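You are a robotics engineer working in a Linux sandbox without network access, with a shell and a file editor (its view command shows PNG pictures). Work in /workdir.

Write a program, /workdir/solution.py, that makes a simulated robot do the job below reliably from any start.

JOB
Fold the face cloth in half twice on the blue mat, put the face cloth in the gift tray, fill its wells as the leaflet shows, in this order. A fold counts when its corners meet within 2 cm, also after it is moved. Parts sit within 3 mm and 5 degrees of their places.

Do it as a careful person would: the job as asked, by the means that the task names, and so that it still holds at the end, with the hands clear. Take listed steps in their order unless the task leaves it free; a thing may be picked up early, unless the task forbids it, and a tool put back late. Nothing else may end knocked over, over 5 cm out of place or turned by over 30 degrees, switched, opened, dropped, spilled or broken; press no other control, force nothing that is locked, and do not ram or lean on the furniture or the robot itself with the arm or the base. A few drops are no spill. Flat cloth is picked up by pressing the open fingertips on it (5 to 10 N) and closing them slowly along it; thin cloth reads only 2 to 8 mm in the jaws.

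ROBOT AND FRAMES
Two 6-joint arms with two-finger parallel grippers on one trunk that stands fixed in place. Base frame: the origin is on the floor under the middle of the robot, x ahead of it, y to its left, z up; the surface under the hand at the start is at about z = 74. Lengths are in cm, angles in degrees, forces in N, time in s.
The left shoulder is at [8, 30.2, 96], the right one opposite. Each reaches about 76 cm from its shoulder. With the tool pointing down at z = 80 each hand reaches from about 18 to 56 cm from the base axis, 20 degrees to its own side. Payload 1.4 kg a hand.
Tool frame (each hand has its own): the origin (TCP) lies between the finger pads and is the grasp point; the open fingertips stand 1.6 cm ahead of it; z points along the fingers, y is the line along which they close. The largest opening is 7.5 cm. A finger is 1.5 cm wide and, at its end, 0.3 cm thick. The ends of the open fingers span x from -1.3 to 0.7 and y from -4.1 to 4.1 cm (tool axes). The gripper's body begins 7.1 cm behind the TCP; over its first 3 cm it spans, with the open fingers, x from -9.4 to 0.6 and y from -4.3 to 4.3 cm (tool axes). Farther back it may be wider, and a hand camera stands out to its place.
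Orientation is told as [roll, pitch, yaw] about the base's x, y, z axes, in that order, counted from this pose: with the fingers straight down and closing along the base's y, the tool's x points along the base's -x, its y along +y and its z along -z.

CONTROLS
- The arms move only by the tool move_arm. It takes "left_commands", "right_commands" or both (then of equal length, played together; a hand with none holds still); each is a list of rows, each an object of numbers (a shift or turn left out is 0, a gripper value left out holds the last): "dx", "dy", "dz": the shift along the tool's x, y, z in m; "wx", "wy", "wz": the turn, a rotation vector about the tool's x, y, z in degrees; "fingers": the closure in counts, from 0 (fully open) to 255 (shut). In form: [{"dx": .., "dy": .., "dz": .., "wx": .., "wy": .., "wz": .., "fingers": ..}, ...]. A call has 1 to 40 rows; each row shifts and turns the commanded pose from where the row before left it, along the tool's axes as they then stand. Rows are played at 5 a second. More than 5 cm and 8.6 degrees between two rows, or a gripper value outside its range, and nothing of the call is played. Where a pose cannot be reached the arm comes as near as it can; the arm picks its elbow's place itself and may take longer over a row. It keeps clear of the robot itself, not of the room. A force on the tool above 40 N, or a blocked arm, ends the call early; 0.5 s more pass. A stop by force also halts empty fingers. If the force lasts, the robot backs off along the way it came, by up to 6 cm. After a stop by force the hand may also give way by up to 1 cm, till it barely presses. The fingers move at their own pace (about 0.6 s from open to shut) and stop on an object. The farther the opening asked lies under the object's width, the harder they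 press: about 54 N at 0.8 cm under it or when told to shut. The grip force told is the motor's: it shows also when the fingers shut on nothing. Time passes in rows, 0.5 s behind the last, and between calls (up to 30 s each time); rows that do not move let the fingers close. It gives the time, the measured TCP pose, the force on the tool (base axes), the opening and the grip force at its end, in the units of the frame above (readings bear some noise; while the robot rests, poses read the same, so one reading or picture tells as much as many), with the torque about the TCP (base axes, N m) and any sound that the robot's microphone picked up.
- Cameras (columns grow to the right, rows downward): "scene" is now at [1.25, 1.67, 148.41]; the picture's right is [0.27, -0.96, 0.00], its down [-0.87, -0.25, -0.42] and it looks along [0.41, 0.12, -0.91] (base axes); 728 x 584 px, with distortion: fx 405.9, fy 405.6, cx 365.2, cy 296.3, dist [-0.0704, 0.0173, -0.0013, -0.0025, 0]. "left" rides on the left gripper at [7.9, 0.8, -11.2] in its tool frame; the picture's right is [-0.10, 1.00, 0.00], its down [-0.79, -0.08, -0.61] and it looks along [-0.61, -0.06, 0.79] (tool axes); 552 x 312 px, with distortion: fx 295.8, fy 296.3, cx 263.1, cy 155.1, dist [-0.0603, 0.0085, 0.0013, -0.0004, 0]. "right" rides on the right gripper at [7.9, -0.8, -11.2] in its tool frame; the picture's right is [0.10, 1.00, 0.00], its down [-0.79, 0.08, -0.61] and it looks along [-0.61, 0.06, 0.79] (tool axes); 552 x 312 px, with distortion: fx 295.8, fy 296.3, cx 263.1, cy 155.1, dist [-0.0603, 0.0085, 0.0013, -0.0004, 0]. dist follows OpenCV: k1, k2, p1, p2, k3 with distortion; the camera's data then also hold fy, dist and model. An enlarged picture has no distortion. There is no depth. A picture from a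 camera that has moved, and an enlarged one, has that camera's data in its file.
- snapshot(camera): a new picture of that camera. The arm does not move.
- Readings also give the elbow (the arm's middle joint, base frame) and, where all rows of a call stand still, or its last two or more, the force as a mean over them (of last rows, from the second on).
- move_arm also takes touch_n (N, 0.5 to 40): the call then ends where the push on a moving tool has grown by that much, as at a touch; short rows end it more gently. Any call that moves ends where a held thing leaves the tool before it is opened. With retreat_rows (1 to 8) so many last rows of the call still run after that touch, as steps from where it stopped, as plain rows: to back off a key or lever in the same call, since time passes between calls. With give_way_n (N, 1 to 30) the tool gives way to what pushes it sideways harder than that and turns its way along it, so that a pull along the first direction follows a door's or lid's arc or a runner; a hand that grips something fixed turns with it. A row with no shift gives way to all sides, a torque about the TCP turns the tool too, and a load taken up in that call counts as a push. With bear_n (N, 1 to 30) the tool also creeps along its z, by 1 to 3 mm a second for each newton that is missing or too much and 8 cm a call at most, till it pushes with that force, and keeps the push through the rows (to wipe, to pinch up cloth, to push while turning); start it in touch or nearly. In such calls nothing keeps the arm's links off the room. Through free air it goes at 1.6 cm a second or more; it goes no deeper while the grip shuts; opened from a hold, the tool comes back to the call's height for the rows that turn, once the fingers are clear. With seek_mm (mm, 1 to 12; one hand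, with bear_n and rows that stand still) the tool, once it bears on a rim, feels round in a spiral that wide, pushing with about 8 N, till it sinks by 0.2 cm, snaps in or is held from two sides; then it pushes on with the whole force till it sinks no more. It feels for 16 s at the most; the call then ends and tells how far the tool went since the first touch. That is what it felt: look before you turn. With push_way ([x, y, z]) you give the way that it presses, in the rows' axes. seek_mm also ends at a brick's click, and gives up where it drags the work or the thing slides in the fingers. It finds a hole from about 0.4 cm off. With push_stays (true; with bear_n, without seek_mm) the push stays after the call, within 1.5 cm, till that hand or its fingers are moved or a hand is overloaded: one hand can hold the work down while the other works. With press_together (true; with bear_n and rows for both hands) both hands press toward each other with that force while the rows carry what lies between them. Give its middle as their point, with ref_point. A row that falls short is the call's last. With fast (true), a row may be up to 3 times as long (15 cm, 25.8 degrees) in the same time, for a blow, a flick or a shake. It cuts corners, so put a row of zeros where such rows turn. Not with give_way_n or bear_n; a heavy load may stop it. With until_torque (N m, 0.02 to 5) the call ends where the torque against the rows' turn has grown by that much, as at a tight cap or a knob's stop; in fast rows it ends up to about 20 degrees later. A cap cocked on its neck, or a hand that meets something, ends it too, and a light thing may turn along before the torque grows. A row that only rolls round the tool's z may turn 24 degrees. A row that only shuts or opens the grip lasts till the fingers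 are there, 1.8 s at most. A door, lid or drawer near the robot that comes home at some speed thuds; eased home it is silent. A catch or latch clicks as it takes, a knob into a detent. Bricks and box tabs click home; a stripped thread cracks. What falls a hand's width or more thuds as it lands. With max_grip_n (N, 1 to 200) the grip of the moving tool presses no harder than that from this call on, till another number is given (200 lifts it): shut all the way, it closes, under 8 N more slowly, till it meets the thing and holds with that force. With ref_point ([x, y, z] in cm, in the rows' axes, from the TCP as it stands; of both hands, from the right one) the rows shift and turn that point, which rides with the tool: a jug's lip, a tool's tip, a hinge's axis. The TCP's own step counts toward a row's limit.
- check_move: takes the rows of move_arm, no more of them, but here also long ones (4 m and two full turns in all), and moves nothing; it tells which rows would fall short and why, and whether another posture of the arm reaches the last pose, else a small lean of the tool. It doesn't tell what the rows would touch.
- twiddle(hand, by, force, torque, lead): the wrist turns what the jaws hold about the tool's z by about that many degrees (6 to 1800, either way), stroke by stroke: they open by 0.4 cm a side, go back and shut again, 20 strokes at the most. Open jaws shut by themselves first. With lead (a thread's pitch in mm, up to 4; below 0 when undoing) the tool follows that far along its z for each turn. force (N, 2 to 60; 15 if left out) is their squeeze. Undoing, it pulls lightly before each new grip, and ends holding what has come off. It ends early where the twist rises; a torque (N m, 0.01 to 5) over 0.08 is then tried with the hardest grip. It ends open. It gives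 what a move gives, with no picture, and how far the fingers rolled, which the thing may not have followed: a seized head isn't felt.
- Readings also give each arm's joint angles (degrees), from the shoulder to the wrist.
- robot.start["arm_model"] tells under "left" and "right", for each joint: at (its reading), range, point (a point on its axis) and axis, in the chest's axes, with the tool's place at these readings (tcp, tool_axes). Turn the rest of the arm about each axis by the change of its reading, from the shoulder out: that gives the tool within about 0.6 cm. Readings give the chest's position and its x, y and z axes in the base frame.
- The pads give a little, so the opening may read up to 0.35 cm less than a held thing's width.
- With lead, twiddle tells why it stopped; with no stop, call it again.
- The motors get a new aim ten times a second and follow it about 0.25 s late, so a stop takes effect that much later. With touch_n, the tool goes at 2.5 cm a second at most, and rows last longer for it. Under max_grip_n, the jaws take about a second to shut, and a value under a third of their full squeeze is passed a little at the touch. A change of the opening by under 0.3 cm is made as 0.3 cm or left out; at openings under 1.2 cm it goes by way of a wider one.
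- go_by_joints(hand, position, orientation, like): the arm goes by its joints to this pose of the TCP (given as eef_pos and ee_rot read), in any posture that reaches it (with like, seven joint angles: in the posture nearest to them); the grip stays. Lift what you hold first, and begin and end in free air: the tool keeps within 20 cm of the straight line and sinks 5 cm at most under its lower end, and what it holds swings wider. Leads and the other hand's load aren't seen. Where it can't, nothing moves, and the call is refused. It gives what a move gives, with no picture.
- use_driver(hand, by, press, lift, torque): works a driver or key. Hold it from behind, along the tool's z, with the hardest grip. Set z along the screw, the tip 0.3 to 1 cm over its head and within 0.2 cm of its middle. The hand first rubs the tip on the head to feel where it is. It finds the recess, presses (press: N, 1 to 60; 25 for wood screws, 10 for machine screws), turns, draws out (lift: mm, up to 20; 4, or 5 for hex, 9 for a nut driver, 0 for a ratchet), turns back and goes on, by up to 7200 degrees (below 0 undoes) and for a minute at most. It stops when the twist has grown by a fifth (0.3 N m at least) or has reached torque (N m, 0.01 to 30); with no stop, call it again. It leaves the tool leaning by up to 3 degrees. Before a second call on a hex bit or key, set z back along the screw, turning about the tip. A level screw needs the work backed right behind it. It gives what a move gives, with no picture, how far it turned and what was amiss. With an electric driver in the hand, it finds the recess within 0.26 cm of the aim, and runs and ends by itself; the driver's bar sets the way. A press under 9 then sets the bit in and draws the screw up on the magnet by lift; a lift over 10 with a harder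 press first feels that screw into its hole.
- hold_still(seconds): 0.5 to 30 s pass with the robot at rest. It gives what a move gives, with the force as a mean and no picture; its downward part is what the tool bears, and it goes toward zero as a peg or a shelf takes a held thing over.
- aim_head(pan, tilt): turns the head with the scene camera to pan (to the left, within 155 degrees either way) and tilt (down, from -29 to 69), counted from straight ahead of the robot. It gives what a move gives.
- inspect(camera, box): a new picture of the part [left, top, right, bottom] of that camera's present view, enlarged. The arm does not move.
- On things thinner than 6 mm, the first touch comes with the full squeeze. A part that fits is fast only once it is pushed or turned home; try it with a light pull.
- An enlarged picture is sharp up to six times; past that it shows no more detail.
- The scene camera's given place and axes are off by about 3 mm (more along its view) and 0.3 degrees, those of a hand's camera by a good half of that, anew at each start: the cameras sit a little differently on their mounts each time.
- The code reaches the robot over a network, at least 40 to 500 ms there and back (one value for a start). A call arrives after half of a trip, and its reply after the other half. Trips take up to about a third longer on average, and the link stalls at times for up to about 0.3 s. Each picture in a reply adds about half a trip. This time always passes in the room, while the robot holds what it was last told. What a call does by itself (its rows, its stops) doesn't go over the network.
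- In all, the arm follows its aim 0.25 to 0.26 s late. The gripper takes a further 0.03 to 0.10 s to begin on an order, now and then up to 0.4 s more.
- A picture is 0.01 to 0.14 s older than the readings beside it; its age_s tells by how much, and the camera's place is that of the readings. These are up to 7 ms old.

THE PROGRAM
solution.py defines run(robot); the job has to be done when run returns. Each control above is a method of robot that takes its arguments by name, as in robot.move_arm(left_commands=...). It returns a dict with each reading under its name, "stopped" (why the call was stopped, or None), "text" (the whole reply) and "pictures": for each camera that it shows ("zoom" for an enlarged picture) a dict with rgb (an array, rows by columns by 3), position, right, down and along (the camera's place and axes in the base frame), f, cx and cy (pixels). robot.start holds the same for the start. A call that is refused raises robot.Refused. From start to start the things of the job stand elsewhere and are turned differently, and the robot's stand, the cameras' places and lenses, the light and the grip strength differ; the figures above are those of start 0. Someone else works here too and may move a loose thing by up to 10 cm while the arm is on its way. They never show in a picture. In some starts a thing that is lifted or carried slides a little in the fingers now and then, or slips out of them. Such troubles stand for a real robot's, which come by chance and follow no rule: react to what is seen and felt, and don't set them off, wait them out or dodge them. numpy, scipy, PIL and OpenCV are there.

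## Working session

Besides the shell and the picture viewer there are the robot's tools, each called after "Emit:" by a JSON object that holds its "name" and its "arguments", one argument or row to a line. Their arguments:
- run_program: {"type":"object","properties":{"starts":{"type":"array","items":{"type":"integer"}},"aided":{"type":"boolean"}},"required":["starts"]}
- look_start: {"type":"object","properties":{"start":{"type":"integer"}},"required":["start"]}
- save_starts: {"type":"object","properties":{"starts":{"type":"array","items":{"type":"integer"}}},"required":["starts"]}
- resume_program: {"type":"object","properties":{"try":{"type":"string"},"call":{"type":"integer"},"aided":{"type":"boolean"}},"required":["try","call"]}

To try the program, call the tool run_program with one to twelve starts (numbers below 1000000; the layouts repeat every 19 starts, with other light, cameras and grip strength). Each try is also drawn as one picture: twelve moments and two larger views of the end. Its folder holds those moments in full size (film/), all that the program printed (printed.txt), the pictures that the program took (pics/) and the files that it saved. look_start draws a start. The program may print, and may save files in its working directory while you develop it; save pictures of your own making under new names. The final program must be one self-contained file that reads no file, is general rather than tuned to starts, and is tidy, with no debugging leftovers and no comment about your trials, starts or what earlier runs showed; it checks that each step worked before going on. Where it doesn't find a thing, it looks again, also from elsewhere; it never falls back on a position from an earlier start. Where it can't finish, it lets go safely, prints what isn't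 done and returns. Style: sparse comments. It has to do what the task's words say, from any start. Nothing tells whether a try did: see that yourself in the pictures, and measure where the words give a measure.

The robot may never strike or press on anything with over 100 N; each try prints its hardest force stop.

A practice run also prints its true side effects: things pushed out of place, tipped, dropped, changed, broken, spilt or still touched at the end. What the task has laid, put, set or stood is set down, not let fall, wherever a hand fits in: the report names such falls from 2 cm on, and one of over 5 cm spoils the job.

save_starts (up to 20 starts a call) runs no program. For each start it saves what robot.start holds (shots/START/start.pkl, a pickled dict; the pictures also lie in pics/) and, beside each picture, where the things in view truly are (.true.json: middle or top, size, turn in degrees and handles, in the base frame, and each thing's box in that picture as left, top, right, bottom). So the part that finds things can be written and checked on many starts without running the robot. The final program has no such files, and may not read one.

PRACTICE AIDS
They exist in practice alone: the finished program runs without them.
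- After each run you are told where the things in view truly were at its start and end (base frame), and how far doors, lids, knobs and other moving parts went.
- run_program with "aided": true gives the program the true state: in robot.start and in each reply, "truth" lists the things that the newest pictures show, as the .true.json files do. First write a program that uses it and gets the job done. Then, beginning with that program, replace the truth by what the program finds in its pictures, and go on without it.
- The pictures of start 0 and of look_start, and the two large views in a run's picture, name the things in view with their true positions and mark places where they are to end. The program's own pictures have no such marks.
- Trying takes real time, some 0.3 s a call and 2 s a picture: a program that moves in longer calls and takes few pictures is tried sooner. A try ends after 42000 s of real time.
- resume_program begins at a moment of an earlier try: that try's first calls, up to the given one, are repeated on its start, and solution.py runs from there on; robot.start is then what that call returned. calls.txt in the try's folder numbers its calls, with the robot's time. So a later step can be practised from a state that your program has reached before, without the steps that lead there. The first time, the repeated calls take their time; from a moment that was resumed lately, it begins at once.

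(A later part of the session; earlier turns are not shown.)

```bash
cd /workdir && cat src/j_cloth.py
```

```text
class Hold:
    """A hand at a point of the cloth's edge, or at many. A stage is: run in from that point, height, tip, opening."""

    def __init__(self, hand, flip, lean, edge, inward, floor=MAT_Z):
        self.hand, self.flip, self.lean = hand, flip, lean
        self.edge, self.inward = at(edge, floor), inward

    def moved(self, edge, inward, floor=MAT_Z):
        return Hold(self.hand, self.flip, self.lean, edge, inward, floor)

    def pose(self, stage):
        R = tipped(self.inward + 90 * self.flip, self.lean, self.inward, stage[2])
        p = self.edge + way(self.inward) * stage[0] + UP * stage[1] - R @ FINGERTIP
        return p, np.broadcast_to(R, p.shape + (3,))

    def path(self, stages):
        return [self.pose(stage) for stage in stages]

    def ease(self, room, stages):
        ease = np.full(self.edge.shape[:-1] or 1, 1.8)
        for stage in stages:
            p, R = self.pose(stage)
            left = ease > 0
            if left.any():
                ease[left] = np.minimum(ease[left], room.ease(self.hand, p.reshape(-1, 3)[left], R.reshape(-1, 3, 3)[left], stage[3]))
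        return ease


class Pinch:
    """The inner finger stands on the cloth at this depth, and the outer one slides in from beside the edge."""

    def __init__(self, depth, tip, press=0, least=0.0, held=0.0):
        self.depth, self.tip, self.press, self.least, self.held = depth, tip, press, least, held
        self.opening = (depth + 0.9) / way(tip)[0]
        self.stages = [self.stage(self.opening), self.stage(0.4, 4)]

    def stage(self, opening, lift=0):
        half = way(self.tip) * opening / 2
        return self.depth - half[0], 0.1 + half[1] + lift, self.tip, opening


class Folder:
    """Spreads the cloth, folds it twice and puts it in the tray."""
    CORNER, END, STACK, UNPINCH = Pinch(3.2, 0, 7, 0.15), Pinch(3.8, 4, 9, 0.58), Pinch(6.0, 10, 9, 0.5, 1.3), Pinch(6.0, 0)
    INSET, END_FROM_CREASE, END_SHIFT, STRIPE, STACK_FROM_END = 2.0, 9.8, 0.35, 10.7, 4.2
    # The second fold draws the outer layer in. For that, the first leaves the top layer askew, its two corners ahead by these.
    SKEW, LEEWAY = 1.1, np.array([-0.65, 0.8])
    HANG = [(2, 17, 25, 0.4)] + [(-4, 28.4, 25, 0.4)] * 4
    LAY = [(-3, 25.9, 25, 0.4), (3.5, 21.9, 25, 0.4), (15.5, 9.9, 25, 0.4)]
    BACK = [(12, 10, 25, 0.4), (7, 6, 25, 0.4), (2.8, 2.6, 25, 0.4)]
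    DROP = [(2.4, 1.7, 25, 3.0), (-0.3, 5.2, 17, 3.0), (-1.3, 9.1, 0, 3.0)]
    END_UP = [(7, 4.3, 0, 0.8), (13.8, 8.5, -10, 0.8)]
    END_DOWN = [(-7.3, 6.5, -25, 0.8), (-4.1, 4, -25, 0.8), (-4.5, 4, -25, 0.8)]
    END_DROP = [(-4.1, 3, -25, 4.3), (-2.7, 3.5, 0, 4.3), (0.3, 4.1, 20, 4.3), (3.3, 4.6, 20, 4.3), (3.6, 8.5, 10, 4.3)]
    STACK_UP = [(8, 4.5, 25, 1.2), (11, 9, 25, 1.2), (12, 15.5, 25, 1.2)]
    STACK_DOWN = [(14, 15, 25, 1.2), (14, 9.5, 25, 1.2), (10.5, 6.5, 25, 1.2), (8, 4.5, 25, 1.2)]
    STACK_DROP = [(6.2, 2.6, 12, 1.2), UNPINCH.stage(1.2, 1.8), UNPINCH.stage(6.6, 1.1), UNPINCH.stage(6.6, 7)]

    def __init__(self, worker):
        self.worker, self.room = worker, worker.room
        self.ahead, self.side, self.seen, self.done = 0.0, 1, None, 0
        self.ways = list(product(worker.hands, (1, -1), (0, 15, 30, -15)))

    def mask(self, view, area, in_tray=False):
        w = self.worker
        hidden = cover(view, [w.board.box()] + [w.tray.box()] * (not in_tray) + [f.solid() for f in w.found.values()], 2)
        shown = cover(view, [at(area, MAT_Z)]) & cover(view, [at(w.mat_area, MAT_Z)]) & ~(hidden | w.arms_in(view))
        return cloth_mask(view, w.mat, shown, in_tray)

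    def outline(self, round_about=None, levels=(CLOTH_TOP,), in_tray=False):
        """The cloth's outline, from an enlarged picture of that area or of where it is found."""
        w = self.worker
        if round_about is None:
            view = w.snap()
            self.seen = self.mask(view, rectangle(((w.back - w.mat_front) / 2, 55), ((w.back + w.mat_front) / 2, 15)))
            round_about = outline_of(view, self.seen)
            if not len(round_about):
                raise Mishap('the cloth is not to be seen')
        low, high = round_about[:, :2].min(0) - 3, round_about[:, :2].max(0) + 3
        low[0] = max(low[0], w.mat_front + 0.3)
        area = rectangle((high - low) / 2, (high + low) / 2)
        view = w.zoom(w.view, at(area, MAT_Z + 1))
        return outline_of(view, self.mask(view, area, in_tray), levels)

    def quad(self, layers, length):
        """The corners of the folded cloth, if it lies square with about that length."""
        quad = quad_of(self.outline(levels=CLOTH_TOP + np.array([0, 0.8 * (layers - 1)])), self.ahead)
        if quad is None or abs(dist(quad, np.roll(quad, -1, 0)) - [CLOTH_SIDE / 2, length] * 2).max() > 2.6:
            raise Mishap('the folded cloth does not lie square')
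        self.ahead = heading(quad[2] - quad[1]) - 90
        return quad

    def unmoved(self):
        """Whether what shows of the cloth's rim is where it was seen."""
        w, view = self.worker, self.worker.snap()
        cloth, mat = cloth_and_mat(view, w.mat)
        clear = w.arms_in(view) == 0
        inside = clear & ndi.binary_erosion(self.seen, iterations=3)
        return (mat > np.maximum(cloth, 0.4))[inside].sum() < 30 + 0.03 * inside.sum()

    def sighted(self, hold, height):
        """The hold, moved onto the cloth's edge as the hand's own camera sees it."""
        w, out = self.worker, -way(hold.inward)
        view, ends = w.snap(hold.hand), hold.edge + np.cross(UP, out) * [[-1.8], [1.8]]
        beside = cover(view, [np.vstack([ends + out * run for run in (-0.5, 2)])])
        shares = cloth_and_mat(view, mat_colour(view, beside) if beside.sum() > 100 else w.mat)
        offsets = edge_offsets(view, *shares, ends[:, :2], out, MAT_Z + height, 1.8)
        return hold if offsets is None else hold.moved(hold.edge + out * offsets.mean(), hold.inward)

    def slide(self, hold, stages, openings, shift=0.0, **options):
        """Moves the hand in step with its fingers, which are quicker by a row."""
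        poses = hold.path(stages[1:] + stages[-1:] * 2)
        self.worker.move({hold.hand: [(p + shift, R, opening) for (p, R), opening in zip(poses, np.r_[openings, openings[-1]])]}, **options)

    def pinch(self, hold, pinch):
        """Gives how far from its aim the hand came down."""
        w, hand = self.worker, hold.hand
        above, R = hold.pose(pinch.stage(pinch.opening))
        w.go(hand, above + UP * 1.3)
        w.settle([hand])
        push = dict(bear_n=pinch.press, push_way=(R.T @ -UP).tolist())
        w.stay(hand, 7, may_stop=True, **dict(push, bear_n=3.0))
        w.stay(hand, 7, may_stop=True, **push)
        miss, openings = hand.p - above, np.linspace(pinch.opening, 0, 9)
        self.slide(hold, [pinch.stage(a) for a in openings.clip(pinch.held)], openings, miss, may_stop=True, max_grip_n=200, **push)
        if hand.opening > pinch.held + 1.4 or hand.grip < 5:
            w.jaws([hand], 0)
        caught = hand.opening
        w.go(hand, hand.p + UP * 1.5)
        if caught < pinch.least or hand.opening < 0.15:
            raise Mishap('the %s fingers did not catch the cloth' % hand.name)
        return miss

    def grasp(self, holds, pinch):
        w = self.worker
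        for hold in holds:
            w.jaws([hold.hand], pinch.opening)
            w.travel(hold.hand, *hold.pose(pinch.stage(pinch.opening, 4)))
        if not self.unmoved():
            raise Mishap('the cloth was moved')
        if w.tray_moved():
            raise Mishap('the tray was moved')
        return [self.pinch(self.sighted(hold, 0.5), pinch) for hold in holds]

    def carry(self, holds, stages, step=1.5):
        self.worker.move({hold.hand: hold.path(stages) for hold in holds}, step=step)
        if any(hold.hand.opening < 0.15 for hold in holds):
            raise Mishap('the cloth slipped from the fingers')

    def hanging(self, hands):
        """A solid round the cloth that hangs from these hands."""
        spread = 5 if len(hands) > 1 else 8
        below = [hand.p + grid((-spread, spread), (-spread, spread), (0, MAT_Z - hand.p[2])) for hand in hands]
        return [np.vstack(below)]

    def let_go(self, holds, stages):
        w, hands = self.worker, [hold.hand for hold in holds]
        self.carry(holds, stages[:1])
        w.jaws(hands, stages[0][3])
        self.carry(holds, stages[1:], 2)
        w.park(*hands)

    def corner_hold(self, hand, flip, lean, corner, yaw, side):
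        """A hand on the edge that leaves the corner with that heading; side is 1 at the edge's left end."""
        return Hold(hand, flip, lean, corner + way(yaw)[..., :2] * self.INSET, yaw - 90 * side)

    def corner_holds(self, ends):
        """For the right and the left hand, the ways to hold its end of an edge."""
        return [[self.corner_hold(hand, hand.side, lean, *end, hand.side) for lean in leans]
                for hand, end, leans in zip(self.worker.hands[::-1], ends, ((20, 30, 10, 38), (10, 20, 0, 30)))]

    def apart(self, *holds):
        """The gap between the two hands as they pinch."""
        one, other = (Room.BALLS[:, :3] @ R.T + p for p, R in (hold.pose(self.CORNER.stage(0.4)) for hold in holds))
        return (dist(one[:, None], other) - Room.BALLS[:, 3:] - Room.BALLS[:, 3]).min()

    def plan_corners(self, pairs):
        """Holds for both hands on one of these pairs of corners, or None."""
        for right, left in pairs:
            ways = self.corner_holds([(right.p, right.ahead), (left.p, left.behind)])
            ways = [[(hold.ease(self.room, self.CORNER.stages)[0], i, hold) for i, hold in enumerate(some)] for some in ways]
            fit, holds = max(((min(one, other, self.apart(a, b) - 1.5, 1.0) - (i + j) / 50, [a, b])
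                              for (one, i, a), (other, j, b) in product(*ways)), key=lambda option: option[0])
            if fit > 0.45:
                return holds

    def gaps(self, rims):
        return np.minimum(self.room.gap(rims, far=5.0), rims[..., 0].min(-1) - self.worker.mat_front + 1)

    def drags(self, outline, held, other, side):
        """Ways to drag one corner till its edge is taut: how well both hands then get at that edge, the hold, and where it ends."""
        goals = held.p + grid(np.arange(-20, 21, 2), np.arange(-20, 21, 2))
        goals = goals[dist(goals, other.p) > (25 if other.flaw < 2.2 else 32)]
        if held.flaw > 3.5 or not len(goals):
            return
        trails = goals + unit(other.p - goals) * np.minimum(dist(goals, other.p), 26.5)[:, None]
        rim, yaws = outline[::8], heading(trails - goals)
        share = (dist(rim, other.p) / (dist(rim, other.p) + dist(rim, held.p)))[:, None]
        swept = rim + share * (goals - held.p)[:, None] + (1 - share) * (trails - other.p)[:, None]
        value = np.minimum(self.gaps(at(swept, MAT_Z)), 3.5) / 2 - dist(goals, held.p) / 15 - held.flaw / 5
        ways = self.corner_holds([(goals, yaws), (trails, yaws + 180)][::-side])
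        value += np.min([np.max([hold.ease(self.room, self.CORNER.stages) for hold in some], 0) for some in ways], 0).clip(-3, 1.3)
        some, yaw = np.argsort(-value)[:25], held.behind if side > 0 else held.ahead
        for how in self.ways:
            hold, there = self.corner_hold(*how, held.p, yaw, side), self.corner_hold(*how, goals[some], yaws[some], side)
            ease = np.minimum(hold.ease(self.room, self.CORNER.stages), there.ease(self.room, self.DROP)).clip(max=1.0)
            total = value[some] + ease + 5 * (ease > 0.3) - abs(hold.lean) / 100 - abs(wrap(yaws[some] - yaw)) / 150
            best = total.argmax()
            if ease[best] > 0:
                yield total[best], hold, hold.moved(there.edge[best], there.inward[best])

    def plan_drag(self, outline, pairs):
        """Where no two corners show on one edge, a corner's edge is drawn out of the heap."""
        edges = [(pair[k], pair[1 - k], 2 * k - 1) for pair in pairs[:1] for k in (0, 1)]
        edges = edges or [(corner, Corner(outline, round((corner.run - side * CLOTH_SIDE) / 0.2)), side)
                          for corner in corners_of(outline)[:3] for side in (1, -1)]
        drags = [drag for edge in edges for drag in self.drags(outline, *edge)]
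        if not drags:
            raise Mishap('no corner of the cloth is in reach')
        return max(drags, key=lambda drag: drag[0])[1:]

    def free_corners(self):
        """Holds on two corners of one edge; the cloth is dragged by one corner until there are such."""
        for _ in range(4):
            outline = self.outline()
            pairs = corner_pairs(outline)
            holds = self.plan_corners(pairs)
            if holds:
                return holds
            hold, there = self.plan_drag(outline, pairs)
            self.grasp([hold], self.CORNER)
            self.carry([there], self.BACK[-1:])
            self.let_go([there], self.DROP)
        raise Mishap('two corners of the cloth could not be got at')

    def edge_hold(self, hand, lean, origin, ahead):
        """A hand at its end of the edge that has its middle at origin."""
        return Hold(hand, -hand.side, lean, origin + way(ahead + 90)[..., :2] * hand.side * (CLOTH_SIDE / 2 - self.INSET), ahead)

    def tray_holds(self, hold, middle):
        """The four ways to lay the cloth in the tray; middle is from the held edge to its middle, along and across."""
        tray = self.worker.tray
        inward = tray.pose[2] + 90 * np.arange(4)
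        return hold.moved(tray.world(Tray.COMPARTMENT) - turn(UP, inward) @ at(middle, 0), inward, MAT_Z + Tray.FLOOR)

    def plan_spread(self, holds):
        """Where to lay the cloth out so that all later steps are in reach: its near edge's middle, heading, leans, and the end to fold over."""
        w, room = self.worker, self.room
        x = grid(np.arange(max(27, w.mat_front + 4.5), 39, 1.5), np.arange(-2, 38, 0.75), np.arange(-18, 19, 6))
        rim = along(rectangle((8.5, CLOTH_SIDE / 2), (8.5, 0)), 1.5)[0]
        gaps = self.gaps(at(x[:, None, :2], MAT_Z) + at(rim, 0) @ turn(UP, x[:, 2]).swapaxes(1, 2))
        x, gaps = (a[gaps > min(1.5, gaps.max() - 0.5)] for a in (x, gaps))
        leans, stages = (10, 20, 30), [self.HANG[-1], self.LAY[-1]] + self.DROP
        first = np.array([[self.edge_hold(hold.hand, lean, x[:, :2], x[:, 2]).ease(room, stages) - abs(lean - hold.lean) / 40
                           for lean in leans] for hold in holds])
        keep = np.argsort(-first.max(1).min(0) - np.minimum(gaps, 3.5) / 2)[:300]
        x, gaps, first, scores = x[keep], gaps[keep], first[..., keep], []
        for side in (1, -1):
            def end(side, run):
                return x[:, :2] + (way(x[:, 2]) * run + way(x[:, 2] + 90) * side * CLOTH_SIDE / 2)[:, :2], x[:, 2] - 90 * side
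            second = [self.second_ease(Hold(*how, *end(side, 4.5)), end(-side, 4.5)[0]) for how in self.ways]
            near = x[:, :2] - way(x[:, 2] + 90)[:, :2] * side * (CLOTH_SIDE / 2 - self.STACK_FROM_END)
            third = [self.stack_ease(Hold(*how, near, x[:, 2]), (7.5, side * (7 - self.STACK_FROM_END))).max(0) for how in self.ways]
            ease = np.array([*first.max(1), np.max(second, 0), np.max(third, 0)])
            scores.append(ease.min(0) + 0.1 * ease.sum(0) + np.minimum(gaps, 3.5) / 2 - abs(x[:, 2]) / 60 - x[:, 0] / 60 + 0.15 * side)
        other, best = np.unravel_index(np.argmax(scores), np.shape(scores))
        return x[best, :2], x[best, 2], [leans[e[:, best].argmax()] for e in first], 1 - 2 * other

    def fold_once(self):
        """Hangs the cloth by two corners, lays over half of it down, and brings those corners back onto the other two."""
        w, holds = self.worker, self.free_corners()
        origin, ahead, leans, self.side = self.plan_spread(holds)
        hands = [hold.hand for hold in holds]

        def edge():
            return [self.edge_hold(hand, lean, origin, ahead) for hand, lean in zip(hands, leans)]
        self.grasp(holds, self.CORNER)
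        self.carry(holds, [self.CORNER.stage(0.4, 6.5)], 2.5)
        w.settle(hands, 0.3, 1)
        self.carry(edge(), self.HANG, 2.5)
        if w.tray_moved(self.hanging(hands)):
            origin, ahead, leans, self.side = self.plan_spread(holds)
            self.carry(edge(), self.HANG[1:], 2.5)
        for again in range(3):
            if again:
                self.carry(edge(), self.LAY[1::-1] + self.HANG[1:], 2.5)
            self.carry(edge(), self.LAY)
            corners = self.laid_corners(origin, ahead)
            if corners is not None:
                break
        else:
            raise Mishap('the cloth did not lie out flat')
        self.ahead, leeway = heading(corners[1] - corners[0]) - 90, self.LEEWAY[::-self.side]
        origin, ahead = self.advanced(corners.mean(0) - way(self.ahead + 90)[:2] * self.side * self.SKEW, self.ahead, leeway)
        self.carry(edge(), self.BACK)
        w.settle(hands, 0.2, 2)
        for _ in range(2):
            leads = self.corner_leads(corners)
            if leads is None or abs(leads - leeway).max() < 0.35:
                break
            origin, ahead = self.advanced(origin, ahead, 0.8 * (leeway - leads).clip(-1.5, 1.5))
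            self.carry(edge(), self.BACK[-1:])
            w.settle(hands, 0.15, 2)
        self.let_go(edge(), self.DROP)

    def laid_corners(self, origin, ahead):
        """The right and the left corner that lie on the mat; None unless a straight edge runs between them."""
        outline = self.outline(origin + rectangle((5, 15), (2, 0)) @ turn(UP, ahead)[:2, :2].T)
        found = [corner for corner in corners_of(outline) if corner.flaw < 3]
        ends = [origin + way(ahead + 90 * side)[:2] * CLOTH_SIDE / 2 for side in (-1, 1)]
        corners = np.array([min((corner.p for corner in found), key=lambda p: dist(p, end), default=origin) for end in ends])
        if dist(corners, ends).max() < 6 and abs(dist(*corners) - CLOTH_SIDE) < 1.3:
            run, off = ((outline - corners.mean(0)) @ turn(UP, heading(corners[1] - corners[0]))[:2, :2]).T
            if np.ptp(off[(abs(run) < 12.5) & (off > -4)]) < 0.85:
                return corners

    def advanced(self, origin, ahead, shifts):
        """An edge's middle and heading after its right and left corner have gone ahead by these."""
        return origin + way(ahead)[:2] * shifts.mean(), ahead - np.degrees((shifts[1] - shifts[0]) / CLOTH_SIDE)

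    def corner_leads(self, corners):
        """How far the two held corners would come to lie ahead of these, told by the stripe on the top layer."""
        w, out = self.worker, way(self.ahead)
        view = w.zoom(w.view, [at(corners, MAT_Z) + out * run for run in (-3, 17)])
        shares = colour_shares(view, w.mat)
        return edge_offsets(view, shares['cream'] + shares['white'], shares['purple'], corners + out[:2] * self.STRIPE, out, MAT_Z + 2)

    def second_ease(self, hold, goal):
        return np.minimum(hold.ease(self.room, self.END.stages + self.END_UP[-1:]),
                          hold.moved(goal, hold.inward).ease(self.room, self.END_DOWN[:1] + self.END_DROP)) - abs(hold.lean) / 60

    def fold_twice(self):
        """Brings one end over onto the other."""
        w, quad = self.worker, self.quad(2, CLOTH_SIDE)
        start, goal = (quad[j] + unit(quad[k] - quad[j]) * self.END_FROM_CREASE for k, j in ((3, 2), (0, 1))[::self.side])
        goal = goal + way(self.ahead)[:2] * self.END_SHIFT
        hold = max((Hold(*how, start, self.ahead - 90 * self.side) for how in self.ways),
                   key=lambda hold: min(self.second_ease(hold, goal)[0], 1.2 - abs(hold.lean) / 60) + 0.1 * hold.flip * self.side)
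        miss, = self.grasp([hold], self.END)
        over = hold.moved(goal, hold.inward)
        w.move({hold.hand: hold.path(self.END_UP) + over.path(self.END_DOWN)}, step=1.5)
        out = way(hold.inward)
        over = over.moved(self.sighted(over, 1.5).edge + miss - 2 * out * (miss @ out), over.inward)
        self.carry([over], self.END_DOWN[-1:])
        w.settle([hold.hand], 0.15, 2)
        self.let_go([over], self.END_DROP)

    def stack_ease(self, hold, middle):
        there = self.tray_holds(hold, middle).ease(self.room, self.STACK_DOWN[:2] + self.STACK_DROP)
        return np.minimum(hold.ease(self.room, self.STACK.stages + self.STACK_UP[-1:]), there[:, None]) - abs(hold.lean) / 60

    def near_edge(self, quad):
        """Where the folded cloth is held, the heading in from there, and the way from there to its middle."""
        open_end, spine = quad[[0, 3][::self.side]]
        edge, inward = open_end + unit(spine - open_end) * self.STACK_FROM_END, heading(quad[0] - quad[3]) + 90
        return edge, inward, turn(UP, -inward)[:2, :2] @ (quad.mean(0) - edge) + [0.4, 0]

    def unpinch(self, hold):
        """Lets go while the inner finger pins the layers, so that they do not slide."""
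        w, openings = self.worker, np.linspace(1.2, 6.6, 7)
        self.carry([hold], self.STACK_DROP[:2])
        w.settle([hold.hand], 0.2, 1)
        self.carry([hold], [self.UNPINCH.stage(1.2, 1.1)])
        self.slide(hold, [self.UNPINCH.stage(a, 1.1) for a in openings], openings)
        self.carry([hold], self.STACK_DROP[-1:])
        w.park(hold.hand)

    def to_tray(self):
        """Lifts the folded cloth by its near edge and drags it down into the tray."""
        w, (edge, inward, middle) = self.worker, self.near_edge(self.quad(4, CLOTH_SIDE / 2))

        def scores(hold):
            turns = wrap(self.tray_holds(hold, middle).inward - inward)
            return np.minimum(self.stack_ease(hold, middle)[:, 0], 1.2 - abs(hold.lean) / 60) - abs(turns) / 600
        hold = max((Hold(*how, edge, inward) for how in self.ways), key=lambda hold: scores(hold).max())
        hand = hold.hand
        self.grasp([hold], self.STACK)
        self.carry([hold], self.STACK_UP)
        w.settle([hand], 0.3, 1)
        for _ in range(4):
            there, best = self.tray_holds(hold, middle), scores(hold).argmax()
            over = hold.moved(there.edge[best], there.inward[best], there.edge[best, 2])
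            above = over.pose(self.STACK_DOWN[0])
            w.move({hand: list(zip(*hand.kin.arc(hand.aim, above, 4))) + [above] * 3}, step=2.5)
            if not w.tray_moved(self.hanging([hand])):
                self.carry([over], self.STACK_DOWN[1:])
                if not w.tray_moved(self.hanging([hand])):
                    break
                self.carry([over], self.STACK_UP)
        self.unpinch(over)
        self.ahead = over.inward
        self.check_in_tray()

    def check_in_tray(self):
        w = self.worker
        w.find_tray()
        area = w.tray.world(at(rectangle((9.5, 9.5), Tray.COMPARTMENT[:2]), 0))
        outline = self.outline(area, CLOTH_TOP + Tray.FLOOR + np.array([0, 2.4]), True)
        if len(outline) < 150 or outside_by(area[:, :2], outline).max() > 1.5:
            raise Mishap('the cloth does not lie in the tray')
        w.cloth_packed = True

    def back_off(self):
        """Lays down what the hands hold of the cloth, and takes them away."""
        w = self.worker
        for hand in w.hands:
            hand.resync()
        holding = [hand for hand in w.hands if hand.width == 0 and hand.opening > 0.15]
        if holding:
            drops = [max(0, hand.p[2] - MAT_Z - 7) for hand in holding]
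            w.move({hand: [(hand.p + drop * (way(self.ahead) / 2 - UP), hand.R)] for hand, drop in zip(holding, drops)}, 1.5, may_stop=True)
        away = [hand for hand in w.hands if not w.parked(hand)]
        if away:
            w.jaws(away, 4.0, may_stop=True)
            w.move({hand: [(at(hand.p, max(hand.p[2], MAT_Z + 12)), hand.R)] for hand in away}, 2, may_stop=True)
        for hand in away:
            w.park(hand)

    def fold_and_pack(self):
        steps, mishaps = (self.fold_once, self.fold_twice, self.to_tray), 0
        while self.done < len(steps):
            try:
                self.worker.survey()
                steps[self.done]()
                self.done += 1
            except Mishap as mishap:
                mishaps += 1
                self.back_off()
                if mishaps > 6:
                    raise
                print('%s; trying again' % mishap)
```

```bash
cd /workdir && cat src/k_pack.py src/z_run.py
```

```text
PAD = np.array([-0.3, 0.0, 0.9])
YAWS = np.arange(0.0, 360.0, 15.0)


def turns_left(R):
    """By how many quarter turns a good with these axes is from standing upright."""
    return int(round(1 - R[2, 2]))


class Grip:
    """The fingers on a good that lies level with these axes; p and R are the good's pose in the tool's axes."""

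    def __init__(self, good, axes, yaw, lean):
        self.good, self.yaw, self.lean = good, yaw, lean
        self.R = grip_axes(yaw, lean).T @ axes
        self.p = PAD - self.R[:, 2] * good.handle * (turns_left(axes) < 2)
        self.width = good.extent(self.R[1])
        self.opening = min(self.width + 1.8, 7.5)
        self.cost = abs(lean - 10) / 100 + self.width / 20

    @property
    def points(self):
        return self.good.corners @ self.R.T + self.p

    def tool(self, p, R):
        """The tool's pose when the good has this one."""
        R = R @ self.R.T
        return p - R @ self.p, R

    def leans(self):
        """The leans at which the good can be set down, each with its axes there at no yaw."""
        leans = [lean for lean in self.lean + np.array([0, -90, 90]) if abs(lean) < 65]
        return [(lean, self.good.levelled(grip_axes(0, lean) @ self.R)) for lean in leans]


def grips_on(good, axes):
    upright = abs(axes[2, 2]) > 0.9
    yaws = YAWS if good.round and upright else heading(axes[:, 0 if upright else 2]) + 90 * np.arange(4)
    grips = [Grip(good, axes, yaw, lean) for yaw in yaws for lean in (range(-20, 41, 10) if upright else range(-45, 51, 5))]
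    return [grip for grip in grips if grip.width < 6.8 and (good.name != 'brush' or abs(grip.R[1, 2]) < 0.5 or not upright)]


class Planner:
    """Chooses a good's next move: into its well, or to a spot on the mat from which it gets nearer to that."""
    ENOUGH = 0.25

    def __init__(self, worker, good):
        self.worker, self.room, self.good, self.known = worker, worker.room, good, {}
        spots = at(grid(np.arange(max(26, worker.mat_front + 6), 49, 3.0), np.arange(-12, 46, 3.0)), MAT_Z)
        gaps = self.room.gap(spots[:, None], but=[good.name], far=9.0)
        costs = dist(spots[:, :2], (34, 8)) / 40 - gaps / 6
        chosen = np.argsort(costs)[:36]
        chosen = chosen[gaps[chosen] > min(5.5, gaps.max() - 0.5)]
        self.spots, self.costs = spots[chosen], (costs[chosen] - costs.min()) / 2

    def ease(self, hand, p, R, opening, back):
        return np.minimum(*(self.room.ease(hand, q, R, opening, [self.good.name]) for q in (p, p + back))).clip(max=1.0)

    def at_pick(self, hand, grips, found):
        p, R = map(np.array, zip(*(grip.tool(found.p, found.R) for grip in grips)))
        ease = np.zeros(len(grips))
        for opening in {grip.opening for grip in grips}:
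            some = np.array([grip.opening == opening for grip in grips])
            ease[some] = self.ease(hand, p[some] + UP * 0.2, R[some], opening, -Packer.HOVER * R[some, :, 2])
        return ease - abs(R[:, 2, 1]) / 2

    def on_mat(self, hand, grip, lean, axes):
        """For each spot and yaw of the tool, how well the good is set down or picked up there."""
        height = self.good.extent(axes[2]) / 2 - (grip_axes(0, lean) @ grip.p)[2]
        key = hand, lean, round(height, 1)
            p, R = np.repeat(self.spots + UP * height, len(YAWS), 0), np.tile(grip_axes(YAWS, lean), (len(self.spots), 1, 1))
            self.known[key] = self.ease(hand, p + UP * 0.2, R, 7.0, -Packer.HOVER * R[..., 2]).reshape(-1, len(YAWS))

    def at_well(self, hand, grip):
        """How well the good goes into its well in this grip, and its best axes there."""
        seat, axes = self.worker.seated(self.good), grip.leans()[0][1]
        yaws = YAWS if self.good.round else heading(seat.R[:, 0]) - heading(axes[:, 0]) + np.array([0, 180])
        key = hand, grip.lean, grip.width, self.good.round or round(yaws[0]) % 360
            p, R = grip.tool(seat.p, turn(UP, yaws) @ axes)
            ease = np.minimum(self.ease(hand, p + UP * 0.7, R, grip.width + 0.8, 3.5 * UP) + 0.3, hand.margin(p, R) / 8)
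            self.known[key] = ease.clip(max=1.0) + np.minimum(hand.margin(p, R), 40) / 400 - 0.1
        return self.known[key].max(), turn(UP, yaws[self.known[key].argmax()]) @ axes

    def onward(self, axes):
        """For each spot and each turn of the good there, how well its next step forward can be done."""
        key = tuple((axes[:, 2] if self.good.round else axes.ravel()).round().astype(int))
            best = np.full((len(self.spots), len(YAWS)), -1.0)
            for hand, grip in product(self.worker.hands, grips_on(self.good, axes)):
                goals = [self.on_mat(hand, grip, *down).max() for down in grip.leans() if turns_left(down[1]) < turns_left(axes)]
                goal = self.at_well(hand, grip)[0] if turns_left(axes) == 0 else max(goals, default=0)
                if goal > 0:
                    here = np.roll(self.on_mat(hand, grip, grip.lean, axes), -round(grip.yaw / 15), 1)
                    best = np.maximum(best, np.minimum(here, goal) - grip.cost / 2)
            self.known[key] = best

    def moves(self, hand, grip, pick, direct):
        """Where the good can go in this grip: value, fit, hand, grip, place and axes; no place means its well."""
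        turns = turns_left(grip.leans()[0][1])
        if direct and turns == 0:
            ease, axes = self.at_well(hand, grip)
            fit = min(pick, ease)
            yield fit + 0.1 * (pick + ease) + 3 * (fit > 2 * self.ENOUGH) - grip.cost, fit, hand, grip, None, axes
        for lean, axes in grip.leans():
            if turns_left(axes) <= turns:
                fit = np.minimum(pick, self.on_mat(hand, grip, lean, axes))
                value = fit + np.minimum(self.onward(axes), 0.8) - self.costs[:, None] - abs(wrap(YAWS - grip.yaw)) / 900 - grip.cost - 1
                value += (fit > self.ENOUGH) * (turns - turns_left(axes)) * 1.5
                i, j = np.unravel_index(value.argmax(), value.shape)
                yield value[i, j], fit[i, j], hand, grip, self.spots[i] + UP * self.good.extent(axes[2]) / 2, turn(UP, YAWS[j]) @ axes

    def choose(self, moves):
        moves = [move for move in moves if move[1] > 0.05]
        if not moves:
            raise Mishap('the %s is out of reach' % self.good.name)
        self.best = max(moves, key=lambda move: move[0])
        return self.best[2:]

    def plan(self, found):
        level = self.good.levelled(found.R)
        grips, flat = grips_on(self.good, level), tilt_of(found.R @ level.T) < 6
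        return self.choose(move for hand in self.worker.hands for grip, pick in zip(grips, self.at_pick(hand, grips, found))
                           if pick > 0 for move in self.moves(hand, grip, pick, flat))


class Packer:
    """Takes the goods to their wells."""
    HOVER, SQUEEZE = 6.0, 30
    ASIDE = {'left': (15, 30, 88.5), 'right': (-25, 30, 88.5)}
    DEPTH = Tray.FOAM - Tray.FLOOR
    FEELERS = ((0, 0), (0.25, 0), (0.25, 180), (0.25, 90), (0.25, -90), (0.5, 0), (0.5, 180))
    FINE = (0.2, 0.15, 0.12, 0.1, 0.08, 0.06, 0.06, 0.05)

    def __init__(self, worker):
        self.worker, self.room = worker, worker.room

    def pick(self, hand, grip, found):
        w = self.worker
        p, R = grip.tool(found.p, found.R)
        w.jaws([hand], grip.opening)
        w.travel(hand, p - R[:, 2] * self.HOVER, R)
        seen = found
        for back, reach, blurs in ((3.5, 0.5, (0.35, 0.3)), (1.8, 0.2, ())):
            view, before = w.snap(hand), seen
            sight = Sight(view, w.mat, found.p, w.fingers_in(view, hand))
            seen = free_fit(sight, before, np.eye(3), np.array([reach, reach, 0.05, 1, 1, 2]), blurs + self.FINE)
            self.note('pick', hand, view, seen, before)
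            if seen.score < 0.5 or dist(seen.p, before.p) > 3 * reach:
                raise Mishap('the %s is not where it was' % found.good.name)
            p = grip.tool(seen.p, found.R)[0]
            w.go(hand, p - R[:, 2] * back, R, step=2)
            w.settle([hand], 0.15, 1)
        w.go(hand, p, step=1)
        w.settle([hand], 0.15, 2)
        w.jaws([hand], 0, max_grip_n=self.SQUEEZE)
        if abs(hand.opening + 0.1 - grip.width) > 0.5:
            raise Mishap('the fingers did not close on the %s' % found.good.name)
        grip.p = grip.p + hand.R.T @ (p - hand.p) * [1, 0, 1]
        hand.load = grip
        del self.room.prisms[found.good.name]

    def note(self, *a):
        pass

    def feel(self, hand, view):
        """Finds how the good sits in the fingers."""
        w, grip = self.worker, hand.load
        held = Found(grip.good, hand.p + hand.R @ grip.p, hand.R @ grip.R)
        sight = Sight(view, w.mat, held.p, w.fingers_in(view, hand))
        seen = free_fit(sight, held, hand.R, np.array([0.15, 0.08, 0.25, 0.2, 0.4, 0.3]), self.FINE)
        slid = free_fit(sight, held, hand.R, np.array([0.5, 0.1, 0.6, 0.5, 8, 0.7]), (0.35, 0.3) + self.FINE)
        seen = slid if slid.score > seen.score + 0.08 else seen
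        self.note('feel', hand, view, seen, held)
        grip.p, grip.R = hand.R.T @ (seen.p - hand.p), hand.R.T @ seen.R
        return seen

    def bear(self, hand, force, rows, **options):
        self.worker.stay(hand, rows, bear_n=force, push_way=(hand.R.T @ -UP).tolist(), **options)

    def release(self, hand, spare):
        w, width = self.worker, hand.load.width
        w.jaws([hand], min(width + spare, 7.5))
        hand.load = None
        hand.resync()
        w.go(hand, hand.p - unit(hand.R[:, 2] - UP) * self.HOVER, step=2)

    def set_down(self, hand, p, R):
        w, grip = self.worker, hand.load
        w.travel(hand, *grip.tool(p + UP * 1.5, R))
        self.feel(hand, w.snap(hand))
        w.go(hand, *grip.tool(p + UP * 0.4, R), step=1)
        w.settle([hand], 0.2, 1)
        self.bear(hand, 4, 6)
        found = Found(grip.good, at(hand.p + hand.R @ grip.p, p[2]), R)
        self.release(hand, 1.8)
        w.place(found)

    def sight_well(self, hand, R):
        """Brings the good over its well; gives the tool's pose with the good seated, as the hand's camera sees both."""
        w, grip = self.worker, hand.load
        seat, drift = w.seated(grip.good).p, np.zeros(6)
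        w.travel(hand, *grip.tool(seat + UP * (self.DEPTH + 2.8), R))
        for prior, height in (((0.6, 0.4), 1.4), ((0.25, 0.15), 0.6)):
            view = w.snap(hand)
            held = self.feel(hand, view)
            hidden = cover(view.shifted(drift), w.others(grip.good) + w.cloth_solid(), 4)
            hidden |= w.fingers_in(view, hand) | cover(view, [held.solid()], 2)
            placed = place_camera(view.shifted(drift), w.tray, hidden, prior)
            if placed is None:
                raise Mishap('the tray is not where it was')
            drift = drift + placed[0]
            back = from_rotvec(-drift[:3])
            goal = Found(grip.good, view.pos + back @ (seat - view.pos - drift[3:]), back @ R)
            self.note('well', hand, view, goal, held)
            p, axes = grip.tool(goal.p, goal.R)
            self.lower(hand, p + UP * (self.DEPTH + height), axes)
        return p, axes

    def lower(self, hand, p, R):
        """The joints' friction acts alike only on the way down, so each correction comes from above."""
        hand.resync()
        self.worker.move({hand: [(p + UP * 0.7, R), (p, R)]}, step=0.5)

    def try_well(self, hand, p, R):
        """Lets the good down at this pose of the tool; whether it went in."""
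        for _ in range(4):
            if dist(hand.p[:2], p[:2]) < 0.08 and hand.p[2] > p[2] + self.DEPTH + 0.2:
                break
            self.lower(hand, p + UP * (self.DEPTH + 0.6), R)
        self.bear(hand, 5, 8)
        return hand.p[2] < p[2] + 0.6 * self.DEPTH

    def insert(self, hand, R):
        w, good = self.worker, hand.load.good
        p, R = self.sight_well(hand, R)
        ahead = heading(-R[:, 0])
        if not any(self.try_well(hand, p + way(ahead + angle) * shift, R) for shift, angle in self.FEELERS):
            raise Mishap('the %s did not go into its well' % good.name)
        self.release(hand, 0.8)

    def check_seated(self, good):
        """Looks whether the good stands in its well; if not, it counts as loose again."""
        w, seat = self.worker, self.worker.seated(good)
        nearer = [solid for solid in w.others(good) if dist(solid.mean(0), w.view.pos) < dist(seat.p, w.view.pos)]
        sight = w.sight(w.zoom(w.view, seat.solid(), 12), seat.p, nearer + w.cloth_solid(), MAT_Z + Tray.FOAM)
        inside = free_fit(sight, seat, seat.R, np.array([0.1, 0.1, 0.03, 0.5, 0.5, 1.5]), self.FINE)
        amiss = free_fit(sight, seat, seat.R, np.array([0.5, 0.5, 0.5, 8, 8, 8]), (0.35, 0.3) + self.FINE)
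        self.note('seat', None, sight.view, inside, amiss)
        w.packed = [name for name in w.packed if name != good.name]
        if inside.score < max(0.7, amiss.score - 0.15):
            w.found.pop(good.name, None)
            raise Mishap('the %s does not sit in its well' % good.name)
        w.packed.append(good.name)
        w.place(seat)

    def step(self, good, direct):
        """Makes the good's next move."""
        w = self.worker
        hand = next((hand for hand in w.hands if hand.load), None)
        if hand:
            w.tray_moved()
            planner = Planner(w, good)
            _, _, p, R = planner.choose(planner.moves(hand, hand.load, 1.0, direct))
        else:
            w.survey()
            if good.name not in w.found:
                raise Mishap('the %s is not to be seen' % good.name)
            found = w.found[good.name]
            found = refit(w.sight(w.zoom(w.view, found.solid(), 12), found.p), found, w.ground, (0.2, 0.2, 3, 6, 6), self.FINE)
            hand, grip, p, R = Planner(w, good).plan(found)
            self.pick(hand, grip, found)
        if p is not None:
            self.set_down(hand, p, R)
            return w.park(hand)
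        self.insert(hand, R)
        w.park(hand)
        w.find_tray()
        self.check_seated(good)

    def back_off(self):
        """Gets the hands out of the way after a mishap; a good that is still held goes aside, out of the tray's sight line."""
        w = self.worker
        for hand in w.hands:
            hand.resync()
            if hand.load and hand.opening > hand.load.width - 0.6:
                w.go(hand, hand.p + UP * 3)
                w.travel(hand, *hand.kin.pose(np.r_[self.ASIDE[hand.name], hand.kin.polar(hand.p, hand.R)[3:]]))
            elif not w.parked(hand):
                hand.load = None
                w.jaws([hand], min(7.5, hand.opening + 1.5), may_stop=True)
                w.go(hand, hand.p - unit(hand.R[:, 2] - UP) * self.HOVER, step=2, may_stop=True)
                w.park(hand)

    def pack(self, good):
        mishaps = 0
        while good.name not in self.worker.packed and mishaps < 9:
            try:
                for _ in range(5):
                    self.step(good, mishaps % 3 < 2)
                    if good.name in self.worker.packed:
                        return
            except Mishap as mishap:
                print('%s; trying again' % mishap)
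                self.back_off()
            mishaps += 1
        raise Mishap('the %s could not be got into its well' % good.name)

    def fill_wells(self):
        """Packs the goods in order, and looks at them all once more at the end."""
        w = self.worker
        for _ in range(3):
            for good in w.goods:
                if good.name not in w.packed:
                    self.pack(good)
            for good in w.goods[:-1]:
                with suppress(Mishap):
                    self.check_seated(good)
            if len(w.packed) == len(w.goods):
                return
        raise Mishap('the goods do not stay in their wells')

    def put_away(self):
        """Sets a good that is still held down on the mat."""
        for hand in self.worker.hands:
            if hand.load:
                planner = Planner(self.worker, hand.load.good)
                self.set_down(hand, *planner.choose(planner.moves(hand, hand.load, 1.0, False))[2:])


def run(robot):
    worker = Worker(robot)
    folder, packer = Folder(worker), Packer(worker)
    try:
        worker.get_ready()
        folder.fold_and_pack()
        packer.fill_wells()
        print('The cloth is folded and in the tray, and the wells are filled.')
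    except (Mishap, robot.Refused) as mishap:
        left = ['first fold', 'second fold', 'cloth into the tray'][folder.done:]
        left += ['%s into its well' % good.name for good in worker.goods if good.name not in worker.packed]
        print('Stopped, as %s. Not done: %s.' % (mishap, ', '.join(left)))
        for tidy in (packer.put_away, packer.back_off):
            with suppress(Mishap, robot.Refused):
                tidy()
```

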